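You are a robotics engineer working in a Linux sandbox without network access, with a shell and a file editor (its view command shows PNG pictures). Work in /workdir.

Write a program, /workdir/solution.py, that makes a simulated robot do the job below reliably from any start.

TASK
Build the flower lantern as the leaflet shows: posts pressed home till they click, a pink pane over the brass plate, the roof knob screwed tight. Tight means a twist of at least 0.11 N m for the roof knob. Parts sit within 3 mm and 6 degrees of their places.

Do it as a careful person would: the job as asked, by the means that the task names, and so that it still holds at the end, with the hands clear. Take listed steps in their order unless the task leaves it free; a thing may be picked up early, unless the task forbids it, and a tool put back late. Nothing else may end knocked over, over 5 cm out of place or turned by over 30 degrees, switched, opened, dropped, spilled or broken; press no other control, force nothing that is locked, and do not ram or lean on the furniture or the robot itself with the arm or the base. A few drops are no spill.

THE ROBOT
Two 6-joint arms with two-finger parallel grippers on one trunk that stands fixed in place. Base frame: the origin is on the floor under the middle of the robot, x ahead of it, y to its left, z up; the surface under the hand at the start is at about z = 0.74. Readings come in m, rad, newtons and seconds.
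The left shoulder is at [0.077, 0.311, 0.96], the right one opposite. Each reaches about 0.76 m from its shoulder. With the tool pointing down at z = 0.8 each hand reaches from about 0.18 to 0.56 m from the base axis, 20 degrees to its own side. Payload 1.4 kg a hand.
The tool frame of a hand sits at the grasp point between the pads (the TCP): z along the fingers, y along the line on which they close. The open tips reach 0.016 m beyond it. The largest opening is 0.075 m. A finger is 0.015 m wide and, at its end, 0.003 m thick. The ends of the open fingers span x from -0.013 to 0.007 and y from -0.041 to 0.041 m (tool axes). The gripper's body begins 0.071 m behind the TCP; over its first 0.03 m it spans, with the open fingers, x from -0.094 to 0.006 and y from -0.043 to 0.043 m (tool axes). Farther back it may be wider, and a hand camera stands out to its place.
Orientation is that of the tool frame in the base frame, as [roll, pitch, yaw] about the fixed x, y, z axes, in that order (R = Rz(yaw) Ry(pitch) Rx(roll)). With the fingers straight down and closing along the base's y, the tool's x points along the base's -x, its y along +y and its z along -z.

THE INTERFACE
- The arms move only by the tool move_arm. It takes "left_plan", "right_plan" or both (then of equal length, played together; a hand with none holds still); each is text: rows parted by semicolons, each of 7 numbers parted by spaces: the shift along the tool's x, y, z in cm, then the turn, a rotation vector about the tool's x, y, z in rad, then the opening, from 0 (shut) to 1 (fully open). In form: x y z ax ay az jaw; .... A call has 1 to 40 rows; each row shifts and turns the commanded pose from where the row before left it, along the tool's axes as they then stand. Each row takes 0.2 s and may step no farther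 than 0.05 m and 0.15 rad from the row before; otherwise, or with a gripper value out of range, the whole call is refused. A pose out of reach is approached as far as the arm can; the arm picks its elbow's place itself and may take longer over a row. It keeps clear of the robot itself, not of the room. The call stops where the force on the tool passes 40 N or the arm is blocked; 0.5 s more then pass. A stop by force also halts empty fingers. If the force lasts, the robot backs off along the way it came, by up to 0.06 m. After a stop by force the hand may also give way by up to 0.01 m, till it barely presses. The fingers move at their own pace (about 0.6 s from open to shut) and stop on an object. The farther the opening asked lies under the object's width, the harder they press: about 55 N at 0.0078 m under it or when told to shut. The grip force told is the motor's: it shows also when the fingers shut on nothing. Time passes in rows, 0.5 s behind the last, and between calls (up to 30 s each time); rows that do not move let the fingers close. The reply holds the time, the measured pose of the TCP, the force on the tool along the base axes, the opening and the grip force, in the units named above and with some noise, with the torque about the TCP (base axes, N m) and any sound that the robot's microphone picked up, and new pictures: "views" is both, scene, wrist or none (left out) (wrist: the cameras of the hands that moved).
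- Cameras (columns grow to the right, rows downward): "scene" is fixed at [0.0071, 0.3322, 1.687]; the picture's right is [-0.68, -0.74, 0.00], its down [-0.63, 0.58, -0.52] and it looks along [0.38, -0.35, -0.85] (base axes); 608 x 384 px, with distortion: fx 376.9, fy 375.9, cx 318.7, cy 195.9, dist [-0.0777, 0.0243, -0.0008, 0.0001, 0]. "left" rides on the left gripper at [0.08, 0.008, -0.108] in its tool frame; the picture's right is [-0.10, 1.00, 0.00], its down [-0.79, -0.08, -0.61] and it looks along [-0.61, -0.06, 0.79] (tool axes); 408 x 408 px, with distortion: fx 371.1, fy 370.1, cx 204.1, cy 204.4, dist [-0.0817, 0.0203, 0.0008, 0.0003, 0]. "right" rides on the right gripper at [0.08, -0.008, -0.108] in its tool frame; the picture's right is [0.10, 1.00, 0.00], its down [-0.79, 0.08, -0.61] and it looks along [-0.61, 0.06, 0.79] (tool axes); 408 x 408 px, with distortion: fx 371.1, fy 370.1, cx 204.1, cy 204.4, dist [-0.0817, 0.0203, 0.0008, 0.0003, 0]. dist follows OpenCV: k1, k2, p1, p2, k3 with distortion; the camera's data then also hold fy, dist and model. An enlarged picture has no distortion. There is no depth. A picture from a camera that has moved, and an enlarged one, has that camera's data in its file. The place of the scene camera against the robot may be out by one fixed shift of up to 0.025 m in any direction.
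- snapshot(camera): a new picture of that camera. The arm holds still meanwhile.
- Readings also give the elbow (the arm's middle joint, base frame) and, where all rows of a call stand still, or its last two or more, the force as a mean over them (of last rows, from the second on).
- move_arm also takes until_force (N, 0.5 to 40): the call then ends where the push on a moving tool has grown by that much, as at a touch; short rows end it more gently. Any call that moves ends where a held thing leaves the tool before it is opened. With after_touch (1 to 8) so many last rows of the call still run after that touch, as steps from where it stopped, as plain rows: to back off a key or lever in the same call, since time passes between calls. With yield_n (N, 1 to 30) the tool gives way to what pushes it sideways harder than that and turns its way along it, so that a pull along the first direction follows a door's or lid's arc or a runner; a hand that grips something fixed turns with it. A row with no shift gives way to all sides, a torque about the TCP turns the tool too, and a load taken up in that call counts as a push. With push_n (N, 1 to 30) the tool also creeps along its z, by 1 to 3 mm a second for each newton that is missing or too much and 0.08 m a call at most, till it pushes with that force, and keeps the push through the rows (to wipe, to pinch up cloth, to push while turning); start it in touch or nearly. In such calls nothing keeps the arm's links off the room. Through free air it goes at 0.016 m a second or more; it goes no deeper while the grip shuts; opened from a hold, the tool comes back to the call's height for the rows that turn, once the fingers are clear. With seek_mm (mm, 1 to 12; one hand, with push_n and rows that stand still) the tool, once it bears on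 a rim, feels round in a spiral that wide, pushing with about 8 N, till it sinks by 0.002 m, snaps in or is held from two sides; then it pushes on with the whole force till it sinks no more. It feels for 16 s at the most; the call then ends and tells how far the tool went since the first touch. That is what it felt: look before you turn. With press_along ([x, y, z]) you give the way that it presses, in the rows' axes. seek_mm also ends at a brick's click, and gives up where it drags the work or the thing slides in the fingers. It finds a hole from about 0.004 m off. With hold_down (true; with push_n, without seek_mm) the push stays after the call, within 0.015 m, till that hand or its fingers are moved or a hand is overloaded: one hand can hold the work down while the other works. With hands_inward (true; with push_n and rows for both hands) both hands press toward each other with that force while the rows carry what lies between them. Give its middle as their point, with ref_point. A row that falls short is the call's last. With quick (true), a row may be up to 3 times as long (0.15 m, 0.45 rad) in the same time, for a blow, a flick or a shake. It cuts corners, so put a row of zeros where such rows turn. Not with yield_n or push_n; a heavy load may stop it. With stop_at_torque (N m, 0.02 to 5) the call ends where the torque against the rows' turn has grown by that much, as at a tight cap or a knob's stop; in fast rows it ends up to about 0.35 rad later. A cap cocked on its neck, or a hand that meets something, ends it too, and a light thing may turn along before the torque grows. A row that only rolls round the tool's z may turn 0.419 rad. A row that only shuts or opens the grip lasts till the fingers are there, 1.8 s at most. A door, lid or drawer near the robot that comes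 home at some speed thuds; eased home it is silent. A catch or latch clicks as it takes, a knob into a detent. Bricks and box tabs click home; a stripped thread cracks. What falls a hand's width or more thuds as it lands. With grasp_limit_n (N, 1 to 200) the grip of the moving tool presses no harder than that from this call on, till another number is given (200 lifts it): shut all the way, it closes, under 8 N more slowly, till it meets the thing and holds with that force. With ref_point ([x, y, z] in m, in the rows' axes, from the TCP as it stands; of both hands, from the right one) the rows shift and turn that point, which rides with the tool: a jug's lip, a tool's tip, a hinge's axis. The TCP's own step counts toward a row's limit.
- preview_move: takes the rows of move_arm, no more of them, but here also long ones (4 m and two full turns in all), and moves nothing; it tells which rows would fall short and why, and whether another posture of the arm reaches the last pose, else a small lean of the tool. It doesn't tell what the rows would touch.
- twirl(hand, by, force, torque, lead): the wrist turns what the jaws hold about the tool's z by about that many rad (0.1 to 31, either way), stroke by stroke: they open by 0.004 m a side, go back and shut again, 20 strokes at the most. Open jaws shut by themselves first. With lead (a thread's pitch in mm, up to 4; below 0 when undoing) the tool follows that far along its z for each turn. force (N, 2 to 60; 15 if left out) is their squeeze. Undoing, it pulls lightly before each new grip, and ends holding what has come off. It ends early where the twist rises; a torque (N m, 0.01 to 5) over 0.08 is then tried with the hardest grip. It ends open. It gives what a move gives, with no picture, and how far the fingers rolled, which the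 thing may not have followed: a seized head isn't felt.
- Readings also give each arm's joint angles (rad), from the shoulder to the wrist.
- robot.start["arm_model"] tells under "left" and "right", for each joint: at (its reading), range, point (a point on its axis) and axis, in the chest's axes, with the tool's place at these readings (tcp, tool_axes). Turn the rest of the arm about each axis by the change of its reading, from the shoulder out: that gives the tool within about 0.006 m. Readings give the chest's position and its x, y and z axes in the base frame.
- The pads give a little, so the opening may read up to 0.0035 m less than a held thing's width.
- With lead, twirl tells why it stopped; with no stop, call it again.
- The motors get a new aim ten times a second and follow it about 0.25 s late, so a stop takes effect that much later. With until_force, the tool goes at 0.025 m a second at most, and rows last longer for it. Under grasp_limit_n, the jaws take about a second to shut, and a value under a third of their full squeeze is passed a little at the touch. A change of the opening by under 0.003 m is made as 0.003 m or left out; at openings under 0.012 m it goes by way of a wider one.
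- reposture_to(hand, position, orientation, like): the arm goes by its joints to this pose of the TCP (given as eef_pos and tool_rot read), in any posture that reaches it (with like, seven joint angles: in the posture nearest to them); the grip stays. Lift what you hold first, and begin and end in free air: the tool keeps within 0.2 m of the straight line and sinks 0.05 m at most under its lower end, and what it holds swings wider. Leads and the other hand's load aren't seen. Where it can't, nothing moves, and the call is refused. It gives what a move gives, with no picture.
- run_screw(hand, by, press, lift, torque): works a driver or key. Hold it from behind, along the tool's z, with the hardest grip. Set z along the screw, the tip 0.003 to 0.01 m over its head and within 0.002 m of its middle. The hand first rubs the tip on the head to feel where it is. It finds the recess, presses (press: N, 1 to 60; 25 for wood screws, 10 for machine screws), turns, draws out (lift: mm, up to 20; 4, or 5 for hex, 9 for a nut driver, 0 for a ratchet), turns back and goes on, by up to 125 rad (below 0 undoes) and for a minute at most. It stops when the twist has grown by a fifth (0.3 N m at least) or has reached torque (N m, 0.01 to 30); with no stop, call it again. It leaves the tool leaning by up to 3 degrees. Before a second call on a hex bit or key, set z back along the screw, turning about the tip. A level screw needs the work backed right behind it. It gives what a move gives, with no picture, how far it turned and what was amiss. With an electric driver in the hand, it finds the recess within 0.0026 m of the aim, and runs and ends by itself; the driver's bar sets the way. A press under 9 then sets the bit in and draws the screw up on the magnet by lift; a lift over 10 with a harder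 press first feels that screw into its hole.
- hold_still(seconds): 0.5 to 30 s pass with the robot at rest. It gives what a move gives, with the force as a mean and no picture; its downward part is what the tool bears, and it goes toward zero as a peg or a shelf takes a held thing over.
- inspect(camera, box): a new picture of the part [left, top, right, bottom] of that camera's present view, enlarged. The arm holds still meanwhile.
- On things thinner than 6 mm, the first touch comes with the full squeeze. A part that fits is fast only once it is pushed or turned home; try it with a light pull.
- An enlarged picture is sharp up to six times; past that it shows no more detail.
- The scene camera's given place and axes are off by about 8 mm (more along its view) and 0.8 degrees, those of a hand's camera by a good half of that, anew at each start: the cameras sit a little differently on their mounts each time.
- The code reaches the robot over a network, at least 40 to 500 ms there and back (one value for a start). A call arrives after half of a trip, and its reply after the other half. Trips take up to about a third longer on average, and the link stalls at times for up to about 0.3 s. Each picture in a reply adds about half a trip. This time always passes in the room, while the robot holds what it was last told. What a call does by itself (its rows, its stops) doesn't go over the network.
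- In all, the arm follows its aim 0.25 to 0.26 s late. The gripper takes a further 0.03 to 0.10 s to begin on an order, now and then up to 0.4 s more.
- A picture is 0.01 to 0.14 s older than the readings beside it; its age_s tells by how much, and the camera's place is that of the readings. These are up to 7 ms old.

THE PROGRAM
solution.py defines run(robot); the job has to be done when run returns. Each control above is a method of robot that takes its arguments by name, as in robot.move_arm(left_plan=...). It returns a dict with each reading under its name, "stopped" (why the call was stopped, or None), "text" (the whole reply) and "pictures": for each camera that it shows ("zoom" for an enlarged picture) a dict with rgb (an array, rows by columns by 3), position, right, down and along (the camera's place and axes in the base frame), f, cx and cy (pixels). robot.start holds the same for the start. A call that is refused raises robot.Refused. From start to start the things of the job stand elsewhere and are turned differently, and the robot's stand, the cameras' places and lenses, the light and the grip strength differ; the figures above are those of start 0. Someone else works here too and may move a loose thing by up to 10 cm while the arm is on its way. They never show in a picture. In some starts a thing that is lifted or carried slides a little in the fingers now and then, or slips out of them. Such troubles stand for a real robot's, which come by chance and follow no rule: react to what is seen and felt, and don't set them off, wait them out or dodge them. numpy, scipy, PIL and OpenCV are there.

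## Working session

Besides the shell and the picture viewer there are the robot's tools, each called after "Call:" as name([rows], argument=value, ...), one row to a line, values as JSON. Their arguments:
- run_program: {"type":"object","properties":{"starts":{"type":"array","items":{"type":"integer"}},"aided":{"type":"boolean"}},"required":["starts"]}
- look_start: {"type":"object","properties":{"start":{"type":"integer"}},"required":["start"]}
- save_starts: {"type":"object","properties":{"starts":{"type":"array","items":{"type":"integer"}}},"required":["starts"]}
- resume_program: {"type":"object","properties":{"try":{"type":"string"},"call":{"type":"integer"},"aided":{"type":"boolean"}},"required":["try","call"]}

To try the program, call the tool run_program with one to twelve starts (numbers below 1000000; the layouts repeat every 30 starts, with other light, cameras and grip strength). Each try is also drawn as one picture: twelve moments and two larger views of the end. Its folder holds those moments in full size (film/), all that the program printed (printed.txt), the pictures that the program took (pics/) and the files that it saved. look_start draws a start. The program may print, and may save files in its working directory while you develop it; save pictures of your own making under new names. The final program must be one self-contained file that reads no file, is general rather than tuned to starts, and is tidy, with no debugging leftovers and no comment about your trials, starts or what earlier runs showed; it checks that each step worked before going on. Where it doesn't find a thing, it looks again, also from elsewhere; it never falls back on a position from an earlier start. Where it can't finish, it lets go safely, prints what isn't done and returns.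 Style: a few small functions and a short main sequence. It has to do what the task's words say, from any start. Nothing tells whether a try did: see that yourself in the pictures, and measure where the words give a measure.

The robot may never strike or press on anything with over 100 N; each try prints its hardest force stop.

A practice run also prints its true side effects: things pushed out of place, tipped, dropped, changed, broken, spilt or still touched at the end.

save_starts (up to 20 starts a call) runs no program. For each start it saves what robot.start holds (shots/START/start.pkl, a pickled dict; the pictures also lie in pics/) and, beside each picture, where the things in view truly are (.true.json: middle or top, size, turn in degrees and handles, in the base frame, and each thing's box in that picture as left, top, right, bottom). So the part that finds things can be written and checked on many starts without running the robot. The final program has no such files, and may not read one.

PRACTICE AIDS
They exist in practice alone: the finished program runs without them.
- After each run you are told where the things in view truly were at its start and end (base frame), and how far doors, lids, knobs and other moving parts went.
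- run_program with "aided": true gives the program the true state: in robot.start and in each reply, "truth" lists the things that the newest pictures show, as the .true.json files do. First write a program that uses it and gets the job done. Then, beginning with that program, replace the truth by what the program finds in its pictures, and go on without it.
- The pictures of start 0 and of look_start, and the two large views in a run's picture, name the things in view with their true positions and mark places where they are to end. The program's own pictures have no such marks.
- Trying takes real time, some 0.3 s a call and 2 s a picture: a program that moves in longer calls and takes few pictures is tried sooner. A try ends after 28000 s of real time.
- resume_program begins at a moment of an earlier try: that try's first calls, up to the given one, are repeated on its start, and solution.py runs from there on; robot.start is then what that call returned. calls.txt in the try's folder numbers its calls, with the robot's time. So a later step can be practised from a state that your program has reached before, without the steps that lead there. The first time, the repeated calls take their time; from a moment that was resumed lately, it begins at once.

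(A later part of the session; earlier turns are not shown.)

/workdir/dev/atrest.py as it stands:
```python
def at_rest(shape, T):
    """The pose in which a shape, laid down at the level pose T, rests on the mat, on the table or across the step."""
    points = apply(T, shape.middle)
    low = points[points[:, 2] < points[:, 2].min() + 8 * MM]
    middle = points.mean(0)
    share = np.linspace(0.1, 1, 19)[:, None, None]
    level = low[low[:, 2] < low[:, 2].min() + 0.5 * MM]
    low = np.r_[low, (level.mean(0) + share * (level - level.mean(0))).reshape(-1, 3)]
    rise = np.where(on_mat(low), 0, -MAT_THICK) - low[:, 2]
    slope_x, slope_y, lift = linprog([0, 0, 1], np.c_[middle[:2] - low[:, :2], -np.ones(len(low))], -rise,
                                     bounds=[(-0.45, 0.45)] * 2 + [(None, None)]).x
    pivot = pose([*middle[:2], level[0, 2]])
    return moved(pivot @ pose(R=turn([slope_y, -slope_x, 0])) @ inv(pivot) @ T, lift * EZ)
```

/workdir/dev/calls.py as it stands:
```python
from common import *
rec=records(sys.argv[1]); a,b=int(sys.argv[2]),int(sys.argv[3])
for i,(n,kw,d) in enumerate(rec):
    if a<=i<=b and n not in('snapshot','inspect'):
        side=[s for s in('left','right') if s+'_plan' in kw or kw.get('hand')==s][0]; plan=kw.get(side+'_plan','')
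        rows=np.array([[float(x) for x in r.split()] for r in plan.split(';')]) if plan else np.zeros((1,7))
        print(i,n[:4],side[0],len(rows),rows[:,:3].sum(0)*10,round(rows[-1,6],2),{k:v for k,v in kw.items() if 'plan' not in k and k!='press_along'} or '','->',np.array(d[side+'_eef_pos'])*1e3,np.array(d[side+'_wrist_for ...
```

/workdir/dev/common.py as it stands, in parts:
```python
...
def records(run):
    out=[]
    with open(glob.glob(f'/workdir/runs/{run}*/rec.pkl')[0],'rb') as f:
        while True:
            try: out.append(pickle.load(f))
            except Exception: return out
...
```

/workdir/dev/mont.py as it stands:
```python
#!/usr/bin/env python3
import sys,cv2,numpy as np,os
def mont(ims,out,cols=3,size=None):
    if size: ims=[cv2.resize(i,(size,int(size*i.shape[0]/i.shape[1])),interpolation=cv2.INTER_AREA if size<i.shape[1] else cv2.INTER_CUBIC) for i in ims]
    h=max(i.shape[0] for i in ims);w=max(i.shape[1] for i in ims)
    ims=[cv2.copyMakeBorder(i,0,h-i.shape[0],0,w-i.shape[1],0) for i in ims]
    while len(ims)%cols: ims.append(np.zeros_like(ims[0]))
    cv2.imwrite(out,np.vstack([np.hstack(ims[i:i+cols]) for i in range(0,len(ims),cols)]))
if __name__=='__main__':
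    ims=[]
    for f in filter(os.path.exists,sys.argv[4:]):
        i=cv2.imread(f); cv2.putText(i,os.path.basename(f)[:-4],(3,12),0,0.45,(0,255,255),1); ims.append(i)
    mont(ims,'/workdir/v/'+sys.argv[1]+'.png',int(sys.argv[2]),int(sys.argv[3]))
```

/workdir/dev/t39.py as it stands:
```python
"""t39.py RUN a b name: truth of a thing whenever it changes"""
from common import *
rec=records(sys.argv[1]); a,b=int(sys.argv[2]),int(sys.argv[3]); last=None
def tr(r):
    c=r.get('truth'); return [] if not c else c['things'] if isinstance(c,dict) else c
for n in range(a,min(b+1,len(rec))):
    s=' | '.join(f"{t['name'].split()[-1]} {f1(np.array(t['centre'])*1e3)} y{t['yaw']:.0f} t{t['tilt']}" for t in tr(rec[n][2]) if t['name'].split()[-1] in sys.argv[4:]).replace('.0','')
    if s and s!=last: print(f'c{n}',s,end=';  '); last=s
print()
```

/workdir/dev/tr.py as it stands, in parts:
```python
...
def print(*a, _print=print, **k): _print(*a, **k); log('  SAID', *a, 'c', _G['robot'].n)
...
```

```bash
cd /workdir/dev && python3 t39.py 044_start78 150 215 candle cup; python3 calls.py 044_start78 176 196; ./lg 044_start78 "c 17[0-9]" 40; ls ../runs/044_start78; ls ../runs/044_start78/film
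```

```text
c150 cup 494,-199,782 y179 t0 | candle 386,-211,778 y-77 t0;  c151 cup 494,-200,782 y179 t0 | candle 386,-211,778 y-77 t0;  c158 cup 494,-200,782 y179 t0 | candle 386,-211,779 y-77 t0;  c160 cup 494,-200,782 y179 t0 | candle 385,-211,795 y-77 t0;  c161 cup 494,-200,782 y179 t0 | candle 495,-199,833 y-77 t1;  c163 cup 494,-200,782 y179 t0 | candle 494,-199,828 y-77 t0;  c164 cup 494,-200,782 y179 t0 | candle 494,-199,826 y-77 t0;  c167 cup 494,-200,782 y179 t0 | candle 494,-199,816 y-77 t0;  c169 cup 494,-199,782 y179 t0 | candle 494,-199,806 y-77 t0;  c170 cup 494,-200,782 y179 t0 | candle 494,-199,806 y-77 t0;  c171 cup 494,-200,782 y179 t0 | candle 494,-199,807 y-77 t0;  c172 cup 494,-200,782 y179 t0 | candle 494,-199,806 y-77 t0;  c180 cup 491,-201,786 y179 t1 | candle 492,-200,811 y-77 t1;  c181 cup 368,-118,792 y179 t1 | candle 369,-118,817 y-77 t1;  c183 cup 370,-117,788 y179 t0 | candle 370,-117,812 y-77 t0;  c184 cup 371,-117,782 y179 t0 | candle 371,-116,807 y-77 t0;  c186 cup 371,-117,782 y179 t0 | candle 371,-116,806 y-77 t0;  c189 cup 371,-116,782 y180 t0 | candle 516,-48,856 y-60 t30;  c190 cup 371,-116,782 y180 t0 | candle 517,-48,856 y-60 t30;  c191 cup 371,-116,782 y180 t0 | candle 455,-60,771 y-76 t78;  
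177 move r 4 [ 2.65 -1.72 32.33] 0.96  -> [ 492.4 -197.8  790.6] [-4.8 -1.3  2.4] 0.072  
178 move r 1 [0. 0. 0.] 0.0  -> [ 492.6 -197.9  790.8] [-3.7  0.7  1.1] 0.0555  
180 move r 2 [ -2.9    0.03 -11.76] 0.0  -> [ 490.7 -198.6  796.5] [-0.7  0.1 -7.5] 0.0555  
181 move r 9 [119.59  89.96 -27.57] 0.0  -> [ 365.6 -110.7  802. ] [ 4.1  3.  -4.9] 0.0555  
183 move r 2 [0.22 0.76 5.39] 0.0  -> [ 367.3 -109.9  797.5] [ 2.3  1.8 -4.2] 0.0555  
184 move r 8 [0. 0. 0.] 0.0 {'push_n': 5} -> [ 367.9 -109.7  790.3] [-4.3 -2.5  4.7] 0.0555  
185 move r 2 [-0.36  0.07 -1.26] 0.0  -> [ 367.9 -109.5  790.6] [-3.1 -1.5  1.4] 0.0555  
186 move r 1 [0. 0. 0.] 0.96  -> [ 367.8 -109.8  790.7] [2.5 2.  1.5] 0.0722  
187 move r 4 [ -1.44   0.82 -30.05] 0.96  -> [ 364.4 -110.2  818.9] [ 1.2  0.6 -2.3] 0.0725  
189 move r 8 [-161.35   67.4     8.47] 0.48  -> [519.3 -39.5 879.4] [-8.3 -5.  -1. ] 0.0355  
191 move r 6 [-10.46 -20.08 -16.83] 1.0  -> [524.9 -58.8 900.7] [-7.7 -4.1 -1.4] 0.0745  
193 move r 6 [  0.09 -18.98   2.28] 1.0  -> [538.6 -73.7 899.8] [-9.1 -4.3 -2.3] 0.0745  
195 move r 11 [-1.59 35.34  0.38] 1.0  -> [520.3 -40.7 898.2] [-9.  -6.3 -1.2] 0.0745  
##### setting the base near c 174 cpu 181 real 960
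== base c 174 t 292.5
  chose right  tilt 10.0 -1.6,0,42.5 headings -.2,0
  n0175 pick r board 61/68  0,.6,-.3,-.1,0,-.1
  settled base .84 .1,0,-.2,0,.1,.1
  n0178 pick r board 27/27  .2,.5,.1,0,0,-.1
  picked True .0555 .3,-.1,-.7,0,.4,0
  n0182 watch r board 52/58  .9,0,.7,0,.2,-.2 | base 86/105 0,0,0,0,0,0
  pushed 5 2.1,.3,-.6,.1,-.3,-.2 -4.3,-2.5,4.7
  sunk 2.1,.3,-.6,.1,-.3,-.2 -4.3,-2.5,4.7
  n0188 release r board 135/141  -.7,-1.3,.5,.1,0,.1 | base 97/130 .2,.1,0,0,0,.2
  settled base .78 -.4,-.1,.3,-.1,.3,-.1
  settled cup .77 0,-.1,0,0,-.1,0
  settled candle .48 0,.1,0,0,0,0
  FINAL base 2.0,.5,0,0,-.1,-.2
##### posts c 188 cpu 182 real 982
== post c 188 t 310.4
  chose right  tilt 30.0 -4.5,0,73.4 headings 0,-.2
  n0189 pick r board 67/74  0,.5,-.2,-.1,0,0
  settled post .38 -.1,.2,0,0,.1,.4
  SAID Trying again, as the post is not where it was. c 190
  FIND ['post'] c 190
  n0191 look_from r board 118/120  .2,.8,-.1,-.1,0,-.1
  n0193 look_from r board 152/161  .3,.5,.1,0,.1,-.2
  n0195 look_from r board 105/105  -.3,-.8,0,.1,0,.1
  located post lead .71 1.04 3 on None 60.5,150.1,54.3 lean .2 yaw -.2
##### posts c 196 cpu 188 real 999
== post c 196 t 322.3
  chose right  tilt 30.0 -4.5,0,73.4 headings -.2,-.2
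  n0197 pick r board 90/91  .4,-.7,.5,.1,.1,.2
  settled post .84 0,.2,.4,.1,.1,0
  n0202 pick r board 64/68  -.1,0,-.2,0,0,0
  picked True .0192 -1.1,0,.6,-.5,-.3,.2
  n0206 watch r board 179/201  .5,.9,-.1,-.2,.1,-.2 | base 23/28 0,0,0,0,0,0 | post 45/67 0,0,0,-.1,0,0
  n0210 watch r board 190/220  -.1,.5,-.4,-.1,-.1,-.1 | base 43/54 .1,.1,0,0,0,0 | post 58/95 0,.1,0,0,0,0
  settled base .58 0,0,0,0,0,0
  aligned .3,.2,12.8,.2,0,.1 -3.5,-1.1,-.2
  pushed 5 .2,0,.2,.1,.1,0 -1.9,0,7.4
  n0213 watch r board 164/183  -.6,.2,-.5,0,-.1,0 | base 24/31 0,0,0,0,0,-.1 | post 41/60 0,0,0,0,0,0
  entered .7,.2,.9,.2,0,.1 -1.9,0,7.4
calls.txt
film
film.png
log.txt
n0004a.jpg
n0007a.jpg
n0009a.jpg
n0011a.jpg
n0013a.jpg
n0015a.jpg
n0017a.jpg
n0020a.jpg
n0022a.jpg
n0024a.jpg
n0026a.jpg
n0028a.jpg
n0030a.jpg
n0032a.jpg
n0034a.jpg
n0036a.jpg
n0038a.jpg
n0040a.jpg
n0042a.jpg
n0047a.jpg
n0051a.jpg
n0055a.jpg
n0055b.jpg
n0058a.jpg
n0058b.jpg
n0061a.jpg
n0065a.jpg
n0065b.jpg
n0074a.jpg
n0074b.jpg
n0077a.jpg
n0081a.jpg
n0081b.jpg
n0085a.jpg
n0085b.jpg
n0088a.jpg
n0093a.jpg
n0093b.jpg
n0096a.jpg
n0102a.jpg
n0102b.jpg
n0105a.jpg
n0105b.jpg
n0108a.jpg
n0111a.jpg
n0115a.jpg
n0121a.jpg
n0122a.jpg
n0124a.jpg
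n0126a.jpg
n0128a.jpg
n0132a.jpg
n0136a.jpg
n0140a.jpg
n0140b.jpg
n0144a.jpg
n0144b.jpg
n0147a.jpg
n0153a.jpg
n0154a.jpg
n0158a.jpg
n0162a.jpg
n0165a.jpg
n0165b.jpg
n0168a.jpg
n0174a.jpg
n0175a.jpg
n0178a.jpg
n0182a.jpg
n0188a.jpg
n0189a.jpg
n0191a.jpg
n0193a.jpg
n0195a.jpg
n0197a.jpg
n0202a.jpg
n0206a.jpg
n0210a.jpg
n0210b.jpg
n0213a.jpg
n0217a.jpg
n0218a.jpg
n0223a.jpg
n0231a.jpg
n0233a.jpg
n0241a.jpg
n0245a.jpg
n0254a.jpg
n0254b.jpg
n0259a.jpg
n0259b.jpg
n0267a.jpg
n0267b.jpg
n0270a.jpg
n0276a.jpg
n0277a.jpg
n0281a.jpg
n0285a.jpg
n0290a.jpg
n0290b.jpg
n0295a.jpg
n0295b.jpg
n0298a.jpg
n0304a.jpg
n0306a.jpg
n0311a.jpg
n0319a.jpg
n0321a.jpg
n0326a.jpg
n0330a.jpg
n0335a.jpg
n0335b.jpg
n0339a.jpg
n0339b.jpg
n0342a.jpg
n0347a.jpg
n0349a.jpg
n0354a.jpg
n0364a.jpg
n0365a.jpg
n0369a.jpg
n0373a.jpg
n0378a.jpg
n0378b.jpg
n0378c.jpg
n0382a.jpg
n0386a.jpg
n0390a.jpg
n0393a.jpg
n0398a.jpg
n0399a.jpg
n0401a.jpg
n0407a.jpg
n0411a.jpg
n0416a.jpg
n0416b.jpg
n0416c.jpg
n0420a.jpg
n0424a.jpg
n0428a.jpg
n0432a.jpg
n0437a.jpg
n0438a.jpg
n0441a.jpg
n0445a.jpg
n0452a.jpg
n0452b.jpg
n0452c.jpg
n0456a.jpg
n0460a.jpg
n0464a.jpg
n0468a.jpg
n0474a.jpg
n0475a.jpg
n0480a.jpg
n0484a.jpg
n0490a.jpg
n0490b.jpg
n0498a.jpg
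n0498b.jpg
n0506a.jpg
n0506b.jpg
n0509a.jpg
n0509b.jpg
n0512a.jpg
n0516a.jpg
n0519a.jpg
n0523a.jpg
n0528a.jpg
n0529a.jpg
n0534a.jpg
n0538a.jpg
n0543a.jpg
n0543b.jpg
n0547a.jpg
n0547b.jpg
n0550a.jpg
n0555a.jpg
n0556a.jpg
n0560a.jpg
n0564a.jpg
n0572a.jpg
n0572b.jpg
n0575a.jpg
n0580a.jpg
n0581a.jpg
n0585a.jpg
n0589a.jpg
n0593a.jpg
n0593b.jpg
n0596a.jpg
n0600a.jpg
n0608a.jpg
n0617a.jpg
n0626a.jpg
n0633a.jpg
n0638a.jpg
n0647a.jpg
n0654a.jpg
n0661a.jpg
n0669a.jpg
n0675a.jpg
n0681a.jpg
n0689a.jpg
pics
printed.txt
rec.pkl
solution.py
states.pkl
00_0s.png
01_28s.png
02_97s.png
03_157s.png
04_196s.png
05_287s.png
06_355s.png
07_495s.png
08_611s.png
09_763s.png
10_1060s.png
11_1139s.png
```

```bash
cd /workdir/dev && python3 mont.py a78 3 408 ../runs/044_start78/n0174a.jpg ../runs/044_start78/n0182a.jpg ../runs/044_start78/n0188a.jpg ../runs/044_start78/n0189a.jpg ../runs/044_start78/n0191a.jpg ../runs/044_start78/n0193a.jpg; python3 - <<'E'
from common import *
rec=records('044_start78')
for n in (187,188,189,190):
    print(n, rec[n][0], rec[n][1], rec[n][2].get('text','')[:900]); print()
E
```

```text
187 move_arm {'right_plan': '-0.04790 0.02707 -1.00152 -0.00017 -0.00003 0.00005 0.96000; -0.04793 0.02725 -1.00151 -0.00017 -0.00003 0.00005 0.96000; -0.04796 0.02742 -1.00150 -0.00017 -0.00003 0.00005 0.96000; 0.00000 0.00000 0.00000 0.00000 0.00000 0.00000 0.96000'} time_s: 310.4
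left_eef_pos: [0.255, 0.4156, 0.9907]
left_tool_rot: [-3.124, 0.005, -3.114]
left_wrist_force: [-0.7, 0.6, -1.4]
left_moment: [-0.02, -0.02, 0.04]
left_opening: 0.075
left_finger_force: 0.1
left_joint angles: [-0.466, -0.021, 0.0, 1.803, 1.363, 1.553, -0.438]
left_elbow: [0.0731, 0.3071, 1.2239]
right_eef_pos: [0.3644, -0.1102, 0.8189]
right_tool_rot: [3.121, 0.223, -3.128]
right_wrist_force: [1.2, 0.6, -2.3]
right_moment: [0.02, -0.04, 0.03]
right_opening: 0.0725
right_finger_force: 0.0
right_joint angles: [0.541, 0.447, 0.0, 1.927, 0.564, 1.665, 0.515]
right_elbow: [0.1749, -0.231, 1.1979]
right joints allow a turn about the tool's z of: [1.571, -2.618]
chest position: [-0.0, -0.0001, 0.96]
chest axes: [[1.0, 0.0, 0.0], [0.0, 1.0, 0.0], [0.0, 0.0, 1.0]]

188 snapshot {'camera': 'right'} taken

189 move_arm {'right_plan': '-2.43184 0.87584 -0.63918 0.00145 -0.06833 -0.00065 0.48000; -2.47041 0.87343 -0.47290 0.00145 -0.06833 -0.00065 0.48000; -2.49755 0.87125 -0.30438 0.00145 -0.06833 -0.00065 0.48000; -2.51311 0.86930 -0.13439 0.00145 -0.06833 -0.00065 0.48000; -2.51703 0.86759 0.03627 0.00145 -0.06833 -0.00065 0.48000; -1.85273 1.19119 1.18031 -0.00002 -0.00034 0.00001 0.48000; -1.85232 1.19118 1.18096 -0.00002 -0.00034 0.00001 0.48000; 0.00000 0.00000 0.00000 0.00000 0.00000 0.00000 0.48000'} time_s: 313.9
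left_eef_pos: [0.255, 0.4156, 0.9907]
left_tool_rot: [-3.124, 0.005, -3.114]
left_wrist_force: [-0.1, 0.3, 0.6]
left_moment: [-0.01, -0.04, 0.04]
left_opening: 0.075
left_finger_force: 0.0
left_joint angles: [-0.466, -0.021, 0.0, 1.803, 1.363, 1.553, -0.438]
left_elbow: [0.0731, 0.3071, 1.2239]
right_eef_pos: [0.5193, -0.0395, 0.8794]
right_tool_rot: [3.119, 0.565, 3.141]
right_wrist_force: [-8.3, -5.0, -1.0]
right_moment: [0.04, -0.06, -0.02]
right_opening: 0.0355
right_finger_force: 10.1
right_joint angles: [0.562, 0.74, 0.0, 1.258, 0.641, 1.841, 0.485]
right_elbow: [0.2271, -0.1949, 1.1549]
right joints allow a turn about the tool's z of: [1.571, -2.618]
chest position: [-0.0, -0.0001, 0.96]
chest axes: [[1.0, 0.0, 0.0], [0.0, 1.0, 0.0], [0.0, 0.0, 1.0]]

190 snapshot {'camera': 'right'} taken
```

View /workdir/v/a78.png

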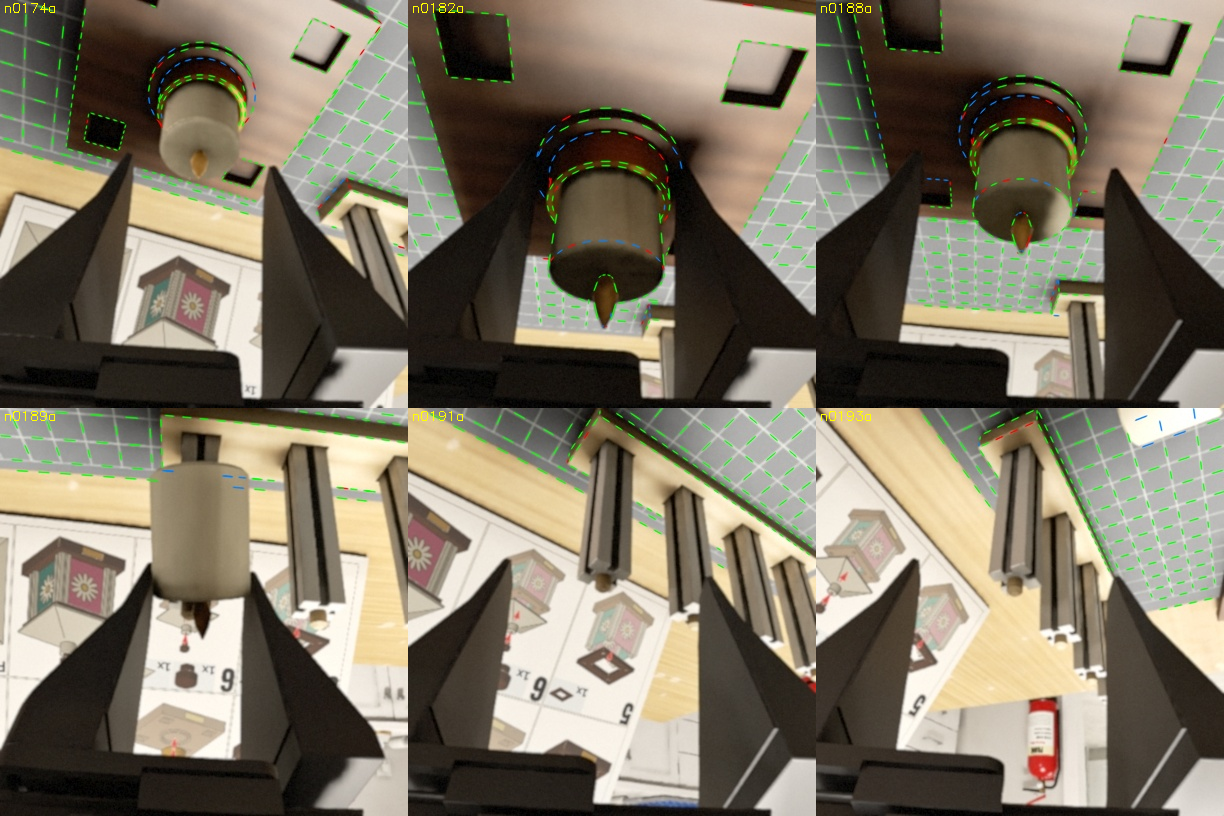

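```bash
cd /workdir/dev && cat common.py && cat tr.py | head -150 && cat dbg.py | head -80
```

```text
import sys,pickle,glob,json,time
sys.path.insert(0,'/workdir/dev')
for f in sorted(glob.glob('/workdir/src/*.py')): exec(compile(open(f).read(),f,'exec'))
from mont import mont
from scipy.optimize import linprog
exec(open("/workdir/dev/atrest.py").read())
np.set_printoptions(precision=2,suppress=True,linewidth=200)
def campose(p):
    u,_,v=np.linalg.svd(np.c_[p['right'],p['down'],p['along']]); return pose(p['position'],u@v)
def load(run): return {n:(p,a) for n,p,a in pickle.load(open(f'/workdir/runs/{run}/log.pkl','rb'))}
def rectify(v,x0,x1,y0,y1,z=0,res=1.0):
    X,Y=np.meshgrid(np.arange(x1,x0,-res),np.arange(y1,y0,-res),indexing='ij')
    px=v.project(np.dstack([X,Y,np.full_like(X,z)])*MM)
    return (v.colours(px)*v.inside(px)[...,None]).astype(np.uint8)[...,::-1]
def gam(rgb): return (255*(np.asarray(rgb)/255.)**0.6).astype(np.uint8)
def draw(fit,view,k=2,things=None):
    im=cv2.resize(gam(view.rgb)[...,::-1],None,fx=k,fy=k,interpolation=cv2.INTER_CUBIC).copy()
    for e in fit.edges:
        if e.view is not view: continue
        s=e.thing.shape
        a,b=(view.project(apply(e.thing.T,s.middle[e.index]+t*s.half[e.index])) for t in(-.5,.5))
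        for p,q,m in zip(a,b,e.miss):
            c=(0,255,0) if abs(m)<1 else (0,0,255) if np.isfinite(m) else (255,128,0)
            cv2.line(im,tuple((((p+.5)*k-.5)*16).astype(int)),tuple((((q+.5)*k-.5)*16).astype(int)),c,1,cv2.LINE_AA,4)
    return im
def records(run):
    out=[]
    with open(glob.glob(f'/workdir/runs/{run}*/rec.pkl')[0],'rb') as f:
        while True:
            try: out.append(pickle.load(f))
            except Exception: return out
def unpack(d):
    d=dict(d); d['pictures']={c:{**p,'rgb':cv2.imdecode(p['rgb'],1)} for c,p in d['pictures'].items()}; return d
class Diverged(BaseException): pass
class Replay:
    class Refused(Exception): pass
    def __init__(self,run): self.rec=records(run); self.start=unpack(self.rec[0][2]); self.n=0
    def __getattr__(self,name):
        def call(**kw):
            self.n+=1
            if self.n>=len(self.rec) or self.rec[self.n][0]!=name: raise Diverged(self.n,name)
            return unpack(self.rec[self.n][2])
        return call
import os
_src=open('/workdir/dev/dbg.py').read()
for _a,_b in (('def f1','def truths'),('def overlay','_states = open'),('def read_states','def resumed'),('def seat_err','def tilt_of')): exec(_src[_src.index(_a):_src.index(_b)])
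def tilt_of(T): return np.arctan2(-T[2, 0], -T[2, 2]) / DEG
def offline(run, call=None):
    """World at a checkpoint of a run; the robot replays the calls that follow."""
    run=os.path.basename(glob.glob(f'/workdir/runs/{run}*')[0])
    R=Replay(run); n,tag,st=[s for s in read_states(run) if call is None or s[0]<=call][-1]
    W=World(R); load_state(W,st); R.n=n
    for a in W.arms: a.read([r[2] for r in R.rec[:n+1] if 'left_opening' in r[2]][-1])
    return W,R
traced('next_move', lambda o, W, p, g, *a: log('  chose', o[0].side, '' if o[2] is g else 'REST', 'tilt', f1(tilt_of(o[1])), f1(o[1][:3, 3] / MM), 'headings', f1([heading(p.T @ o[1]) / DEG, heading(o[3] @ o[1]) / DEG])))
traced('put_in', lambda o, W, p, s, *a, **k: log('  FINAL', p.name, seat_err(p, s)), lambda W, p, *a, **k: (checkpoint(W, p.name), log('==', p.name, 'c', _G['robot'].n, 't', _G['robot'].last['time_s'])))
traced('align', lambda o, W, arm, s, h: log('  aligned', seat_err(arm.held, s), f1(arm.force)))
def _pd(o, arm, force, s, **k):
    if arm.held and _G.get('seat'): log('  pushed', force, seat_err(arm.held, _G['seat']), f1(arm.force))
traced('push_down', _pd)
traced('carry', None, lambda W, p, seat, *a, **k: _G.update(seat=seat))
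traced('set_down', None, lambda W, arm, seat, *a, **k: _G.update(seat=seat))
traced('enter', lambda o, W, arm, s, *a: log('  entered', seat_err(arm.held, s), f1(arm.force)))
traced('sink', lambda o, W, arm, s: log('  sunk', seat_err(arm.held, s), f1(arm.force)))
traced('pick', lambda o, W, arm, p, g, r: log('  picked', o, arm.opening, sd(inv(g) @ inv(p.local))))
traced('press_home', None, lambda W, p, seat: (_G.update(seat=seat), checkpoint(W, 'press')))
def _fh(W, arm, view): _G['fh'] = arm.held.local
def _fh2(o, W, arm, view):
    d = step_of(inv(_G['fh']) @ arm.held.local) / spread(1, 1)
    if np.abs(d).max() > .6: log('  SHIFTED', f1(d))
traced('follow_hold', _fh2, _fh)
traced('locate', lambda o, W, views, p, seats: log('  located', p.name, f'lead {o[0]:.2f} {o[1]:.2f}', len(views), 'on', getattr(p.holder, 'name', None), f1(apply(p.T, p.centre) / MM), 'lean', f1(lean_of(p.T) / DEG), 'yaw', f1(yaw_of(p.T) / DEG)))
traced('showing', lambda o, W, v, t, p, *a: log('  showing', p.name, f'{o:.2f}'))
traced('recover', None, lambda W, ps: ps and (checkpoint(W, 'recover'), log('  FIND', [p.name for p in ps], 'c', _G['robot'].n)))
traced('set_aside', None, lambda W, p, *a, **k: (checkpoint(W, p.name), log('== aside', p.name, 'c', _G['robot'].n)))
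def print(*a, _print=print, **k): _print(*a, **k); log('  SAID', *a, 'c', _G['robot'].n)
traced('regrip', lambda o, W, arm, k, s: log('  gap', f1(o / MM), 'roof', f1(yaw_of(W.roof.local) / DEG), 'base', sd(W.base.T)))
traced('roll', lambda o, arm, k, a, *r, **kw: kw and log('  rolled', f1(a / DEG), o, arm.reply[arm.side + '_moment'], f1(arm.force)))


import pickle, sys, time, os, traceback
np.set_printoptions(precision=1, suppress=True, linewidth=200)
_log = open('log.txt', 'w', buffering=1)
_G = dict(n=0, W=None, robot=None, pics=True)
def log(*a): _log.write(' '.join(map(str, a)) + '\n')
def f1(v): return ','.join(f'{x:.1f}' for x in np.ravel(v))
def sd(T): return f1(step_of(T) / spread(1, 1))
def truths(r):
    c = r['truth']; return c['things'] if isinstance(c, dict) else c
class Recorder:
    def __init__(self, robot):
        self.r, self.Refused, self.start, self.f, self.n = robot, robot.Refused, robot.start, open('rec.pkl', 'wb'), 0
        self.put('start', {}, robot.start); _G['robot'] = self; self.last = robot.start
    def put(self, name, kw, reply):
        d = dict(reply); d['pictures'] = {c: {**p, 'rgb': cv2.imencode('.png', np.ascontiguousarray(p['rgb']), [16, 1])[1]} for c, p in (reply.get('pictures') or {}).items()}
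        pickle.dump((name, kw, d), self.f); self.f.flush()
    def __getattr__(self, name):
        def call(**kw):
            reply = getattr(self.r, name)(**kw); self.put(name, kw, reply); self.n += 1; self.last = reply if 'time_s' in reply else self.last
            if reply.get('pictures'): self.lastpic = reply
            extra = [l for l in reply['text'].split('\n') if not l.startswith(('stops so far', 'time_s', 'left_', 'right_', 'chest', 'left joints', 'right joints', 'truth')) and name not in ('snapshot', 'inspect')]
            if extra or reply['stopped']: log(f'    c{self.n}', name, {k: v for k, v in kw.items() if 'plan' not in k and k != 'press_along'}, ' | '.join(extra)[:600 if name == 'twirl' else 200])
            return reply
        return call
def overlay(fit, view):
    im = (255 * (view.rgb[..., ::-1] / 255.) ** 0.7).astype(np.uint8).copy()
    for e in fit.edges:
        if e.view is not view: continue
        s = e.thing.shape
        a, b = (view.project(apply(e.thing.T, s.middle[e.index] + t * s.half[e.index])) for t in (-.5, .5))
        for p, q, m in zip(a, b, e.miss):
            c = (0, 255, 0) if abs(m) < 1 else (0, 0, 255) if np.isfinite(m) else (255, 128, 0)
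            cv2.line(im, tuple((p * 16).astype(int)), tuple((q * 16).astype(int)), c, 1, cv2.LINE_AA, 4)
    return im
def dump_state(W):
    allt = [W.board] + W.posts + W.panes + W.loose + W.arms
    ix = lambda t: None if t is None else allt.index(t)
    return dict(parts=[(None if p.local is None else p.local.copy(), ix(p.holder), (p.name, getattr(p, 'clicked', 0), getattr(p, 'fitted', 0), (p.seat.local, ix(p.seat.holder), p.seat.depth) if hasattr(p, 'seat') else None)) for p in allt], stand=W.stand.local,
                arms=[dict(state=a.calibration.state.copy(), P=a.calibration.P.copy(), mount=a.mount, jaw=a.jaw, held=ix(a.held), located=a.located, angles=a.angles, reading=a.reading, opening=a.opening) for a in W.arms])
def load_state(W, st):
    allt = [W.board] + W.posts + W.panes + W.loose + W.arms
    for p, (local, h, name) in zip(allt, st['parts']): p.local, p.holder, p.clicked = local, None if h is None else allt[h], name[1] is True
    for p, (local, h, name) in zip(allt, st['parts']):
        if len(name) > 2 and name[3]: p.fitted, p.seat = name[2], Seat(name[3][0], None if name[3][1] is None else allt[name[3][1]], name[3][2] / MM)
    for a, d in zip(W.arms, st['arms']):
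        a.calibration.state, a.calibration.P = d['state'], d['P']; a.held = None if d['held'] is None else allt[d['held']]
        for k in ('mount', 'jaw', 'located', 'angles', 'reading', 'opening'): setattr(a, k, d[k])
        a.shape = hand_shape(a.opening); a.errors = a.calibration.errors(a.angles, a.calibration.state)
_states = open('states.pkl', 'wb')
def checkpoint(W, tag):
    pickle.dump((_G['robot'].n, tag, dump_state(W)), _states); _states.flush()
def read_states(run):
    out = []
    with open(f'/workdir/runs/{run}/states.pkl', 'rb') as f:
        while True:
            try: out.append(pickle.load(f))
            except EOFError: return out
def resumed(robot, run, call):
    with open(f'/workdir/runs/{run}/rec.pkl', 'rb') as f: st = pickle.load(f)[2]
    st['pictures'] = {c: {**p, 'rgb': cv2.imdecode(p['rgb'], 1)} for c, p in st['pictures'].items()}
    now, robot.start = robot.start, st; robot.n = call
    robot.f.seek(0); robot.f.truncate()
    with open(f'/workdir/runs/{run}/rec.pkl', 'rb') as f:
        for i in range(call + 1):
            r = pickle.load(f)
            if 'left_opening' in r[2]: now = robot.last = r[2]
            pickle.dump(r if i == 0 else (r[0], r[1], {**r[2], 'pictures': {}}), robot.f)
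    W = World(robot); load_state(W, [s for n, t, s in read_states(run) if n == call][-1])
    for a in W.arms: a.read(now)
    if W.base.holder is None: W.base.local = upright(*W.base.T[:2, 3], 0, yaw_of(W.base.T))
    return W
_look = World.look
def look(self, arm, *a, **k):
    _G['W'] = self; checkpoint(self, 'look'); c = _G['robot'].n; fit = _look(self, arm, *a, **k); _G['n'] += 1
    who = sys._getframe(1).f_code.co_name
    views = fit.views
    if _G['pics']:
        for i, v in enumerate(views): cv2.imwrite(f'n{c:04d}{"abcde"[i]}.jpg', overlay(fit, v))
```

```bash
cd /workdir/dev && ./sm 044_start90; cat x7.py; cat t46.py
```

```text
#finding c0 
  located base lead .80 1.50 13 .1,0,11.9 lean .1 yaw 0
  located roof lead .47 1.17 13 -155.2,-289.8,31.2 lean .1 yaw -29.7
  located frame lead .54 1.29 13 -73.8,380.3,5.4 lean 5.2 yaw -41.8
  located candle lead 1.03 .62 13 -161.1,-128.9,22.1 lean .3 yaw 0
  located cup lead .79 .27 13 -83.1,248.9,9.6 lean .3 yaw 0
  located knob lead .90 .33 13 134.0,-138.1,5.6 lean .7 yaw 0
#cup c38 [l30.0] cup;[r10.0] cand;
#setting c91 [r10.0]
    c99 {} stopped in row 6 (right hand): the held thing left the tool
  SAID Trying again, as the base slipped out of the fingers. c 99
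  FIND ['base'] c 99
  located base lead .40 1.30 3 -73.5,-2.1,12.0 lean .4 yaw 0
#setting c107 [r-30.0][r10.0] base;
#posts c141 [r40.0] post;[r15.0](snap)[l20.0] post;[r15.0](snap)[l20.0](snap) post;[l10.0] post;[r15.0](snap)
#panes c325 [r10.0] pane;[r10.0] pane;[r10.0]
    c528 {} right hand out of reach, : row 1 (row 1: the arm can't take that pose from this posture; short by 0 m and .052 rad) pane;[r10.0] pane;
#frame c565 [l20.0] fram;[r10.0] roof;
#knob c620 [r*30.0][r0]
  SAID Trying again, as the knob is not on its stud. c 731
  FIND ['knob'] c 731
  located knob lead .81 .64 3 on roof -131.2,-14.8,211.1 lean .5 yaw -5.5
#knob c739 [r0]
  SAID Trying again, as the knob is not on its stud. c 751
  FIND ['knob'] c 751
  located knob lead .78 .58 3 on roof -122.0,-12.4,210.6 lean .3 yaw -5.6
#knob c759 [r0]
  SAID Trying again, as the knob is not on its stud. c 771
  FIND ['knob'] c 771
  located knob lead .78 .59 3 on roof -128.9,-24.2,210.2 lean .3 yaw -6.2
#knob c779 [r0]
  SAID Trying again, as the roof is not where it was. c 790
  FIND ['roof', 'base'] c 790
  located base lead .07 .80 3 -128.0,-19.0,12.2 lean 4.0 yaw .8
  located roof lead .09 .79 6 on frame -127.9,-13.5,163.9 lean .3 yaw -3.7
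  located base lead .13 .87 12 -121.4,-10.8,10.7 lean .6 yaw 9.3
  located base lead .04 .77 15 -125.1,-17.5,12.1 lean .1 yaw -1.0
  located roof lead .07 .77 15 on frame -128.0,-13.4,163.7 lean .3 yaw -4.0
  located roof lead .05 .75 18 on frame -126.8,-13.4,159.2 lean 3.0 yaw -6.6
  located base lead .10 .83 22 -131.7,-3.8,9.6 lean 1.0 yaw 10.2
  located base lead .04 .76 25 -127.6,-12.2,11.8 lean .2 yaw -3.5
  located roof lead .05 .75 25 on frame -130.9,-13.0,158.1 lean 2.1 yaw -1.9
  located roof lead .05 .75 28 on frame -128.8,-13.0,159.0 lean .9 yaw -3.7 roof;
#knob c847 [r.2]
  SAID Stopped, as the knob is not on its stud. Not done: knob. c 886
END c 888 cpu 872 real 3387
RESUME = None
def _wrap(name, fn):
    def step(W):
        log('#####', name, 'c', _G['robot'].n, 'cpu', round(time.process_time()), 'real', round(time.time() - _T0))
        try: fn(W)
        except Trouble: raise
        except BaseException: log(traceback.format_exc()); raise
        checkpoint(W, name)
    return step
STEPS = {name: _wrap(name, fn) for name, fn in STEPS.items()}
_run, _T0 = run, time.time()
def run(robot):
    global World
    robot = Recorder(robot)
    if RESUME:
        W = resumed(robot, *RESUME[:2]); World = lambda robot: W
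        for name in list(STEPS)[:RESUME[2]]: del STEPS[name]
    _run(robot); log('END c', robot.n, 'cpu', round(time.process_time()), 'real', round(time.time() - _T0))
"""t46.py RUNGLOB: held part's estimate against truth at the look after each look"""
from common import *
def tr(r):
    c=r.get('truth'); return [] if not c else c['things'] if isinstance(c,dict) else c
H={'post':59,'pane':49,'cup':10,'candle':30.5,'frame':5.5,'roof':35,'knob':14,'base':15}
for g in sys.argv[1:]:
  for d in sorted(glob.glob(f'/workdir/runs/{g}*')):
    run=os.path.basename(d); rec=records(run)
    if len(rec)<50: continue
    R=Replay(run); W=World(R)
    o=next(np.array(t['centre']) for r in rec for t in tr(r[2]) if t['name']=='lantern base'); o[2]=.748
    out=[]; last=None
    for n,tag,st in read_states(run):
        if tag!='look': continue
        load_state(W,st)
        for a in W.arms:
            p=a.held
            if p is None or p.holder is not a: continue
            a.read([r[2] for r in rec[:n+1] if 'left_opening' in r[2]][-1])
            c=apply(p.T,H[p.name]*MM*EZ)
            ts=[t for t in tr(rec[n][2]) if t['name'].split()[-1]==p.name]
            if not ts or lean_of(p.T)>.5: continue
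            t=min(ts,key=lambda t:np.linalg.norm(np.array(t['centre'])-o-c))
            e=(np.array(t['centre'])-o-c)/MM
            if np.linalg.norm(e)>25: continue
            if abs(e[2])>2.4 or abs(t['tilt']-lean_of(p.T)/DEG)>2.2:
                k=(p.name,a.side[0])
                if k==last and len(out[-1])>150: continue
                if k!=last: out.append(f'{p.name} {a.side[0]}:')
                out[-1]+=f" c{n} {e[2]:.0f}/{t['tilt']-lean_of(p.T)/DEG:.0f}"; last=k
    print(run,' ; '.join(out))
```

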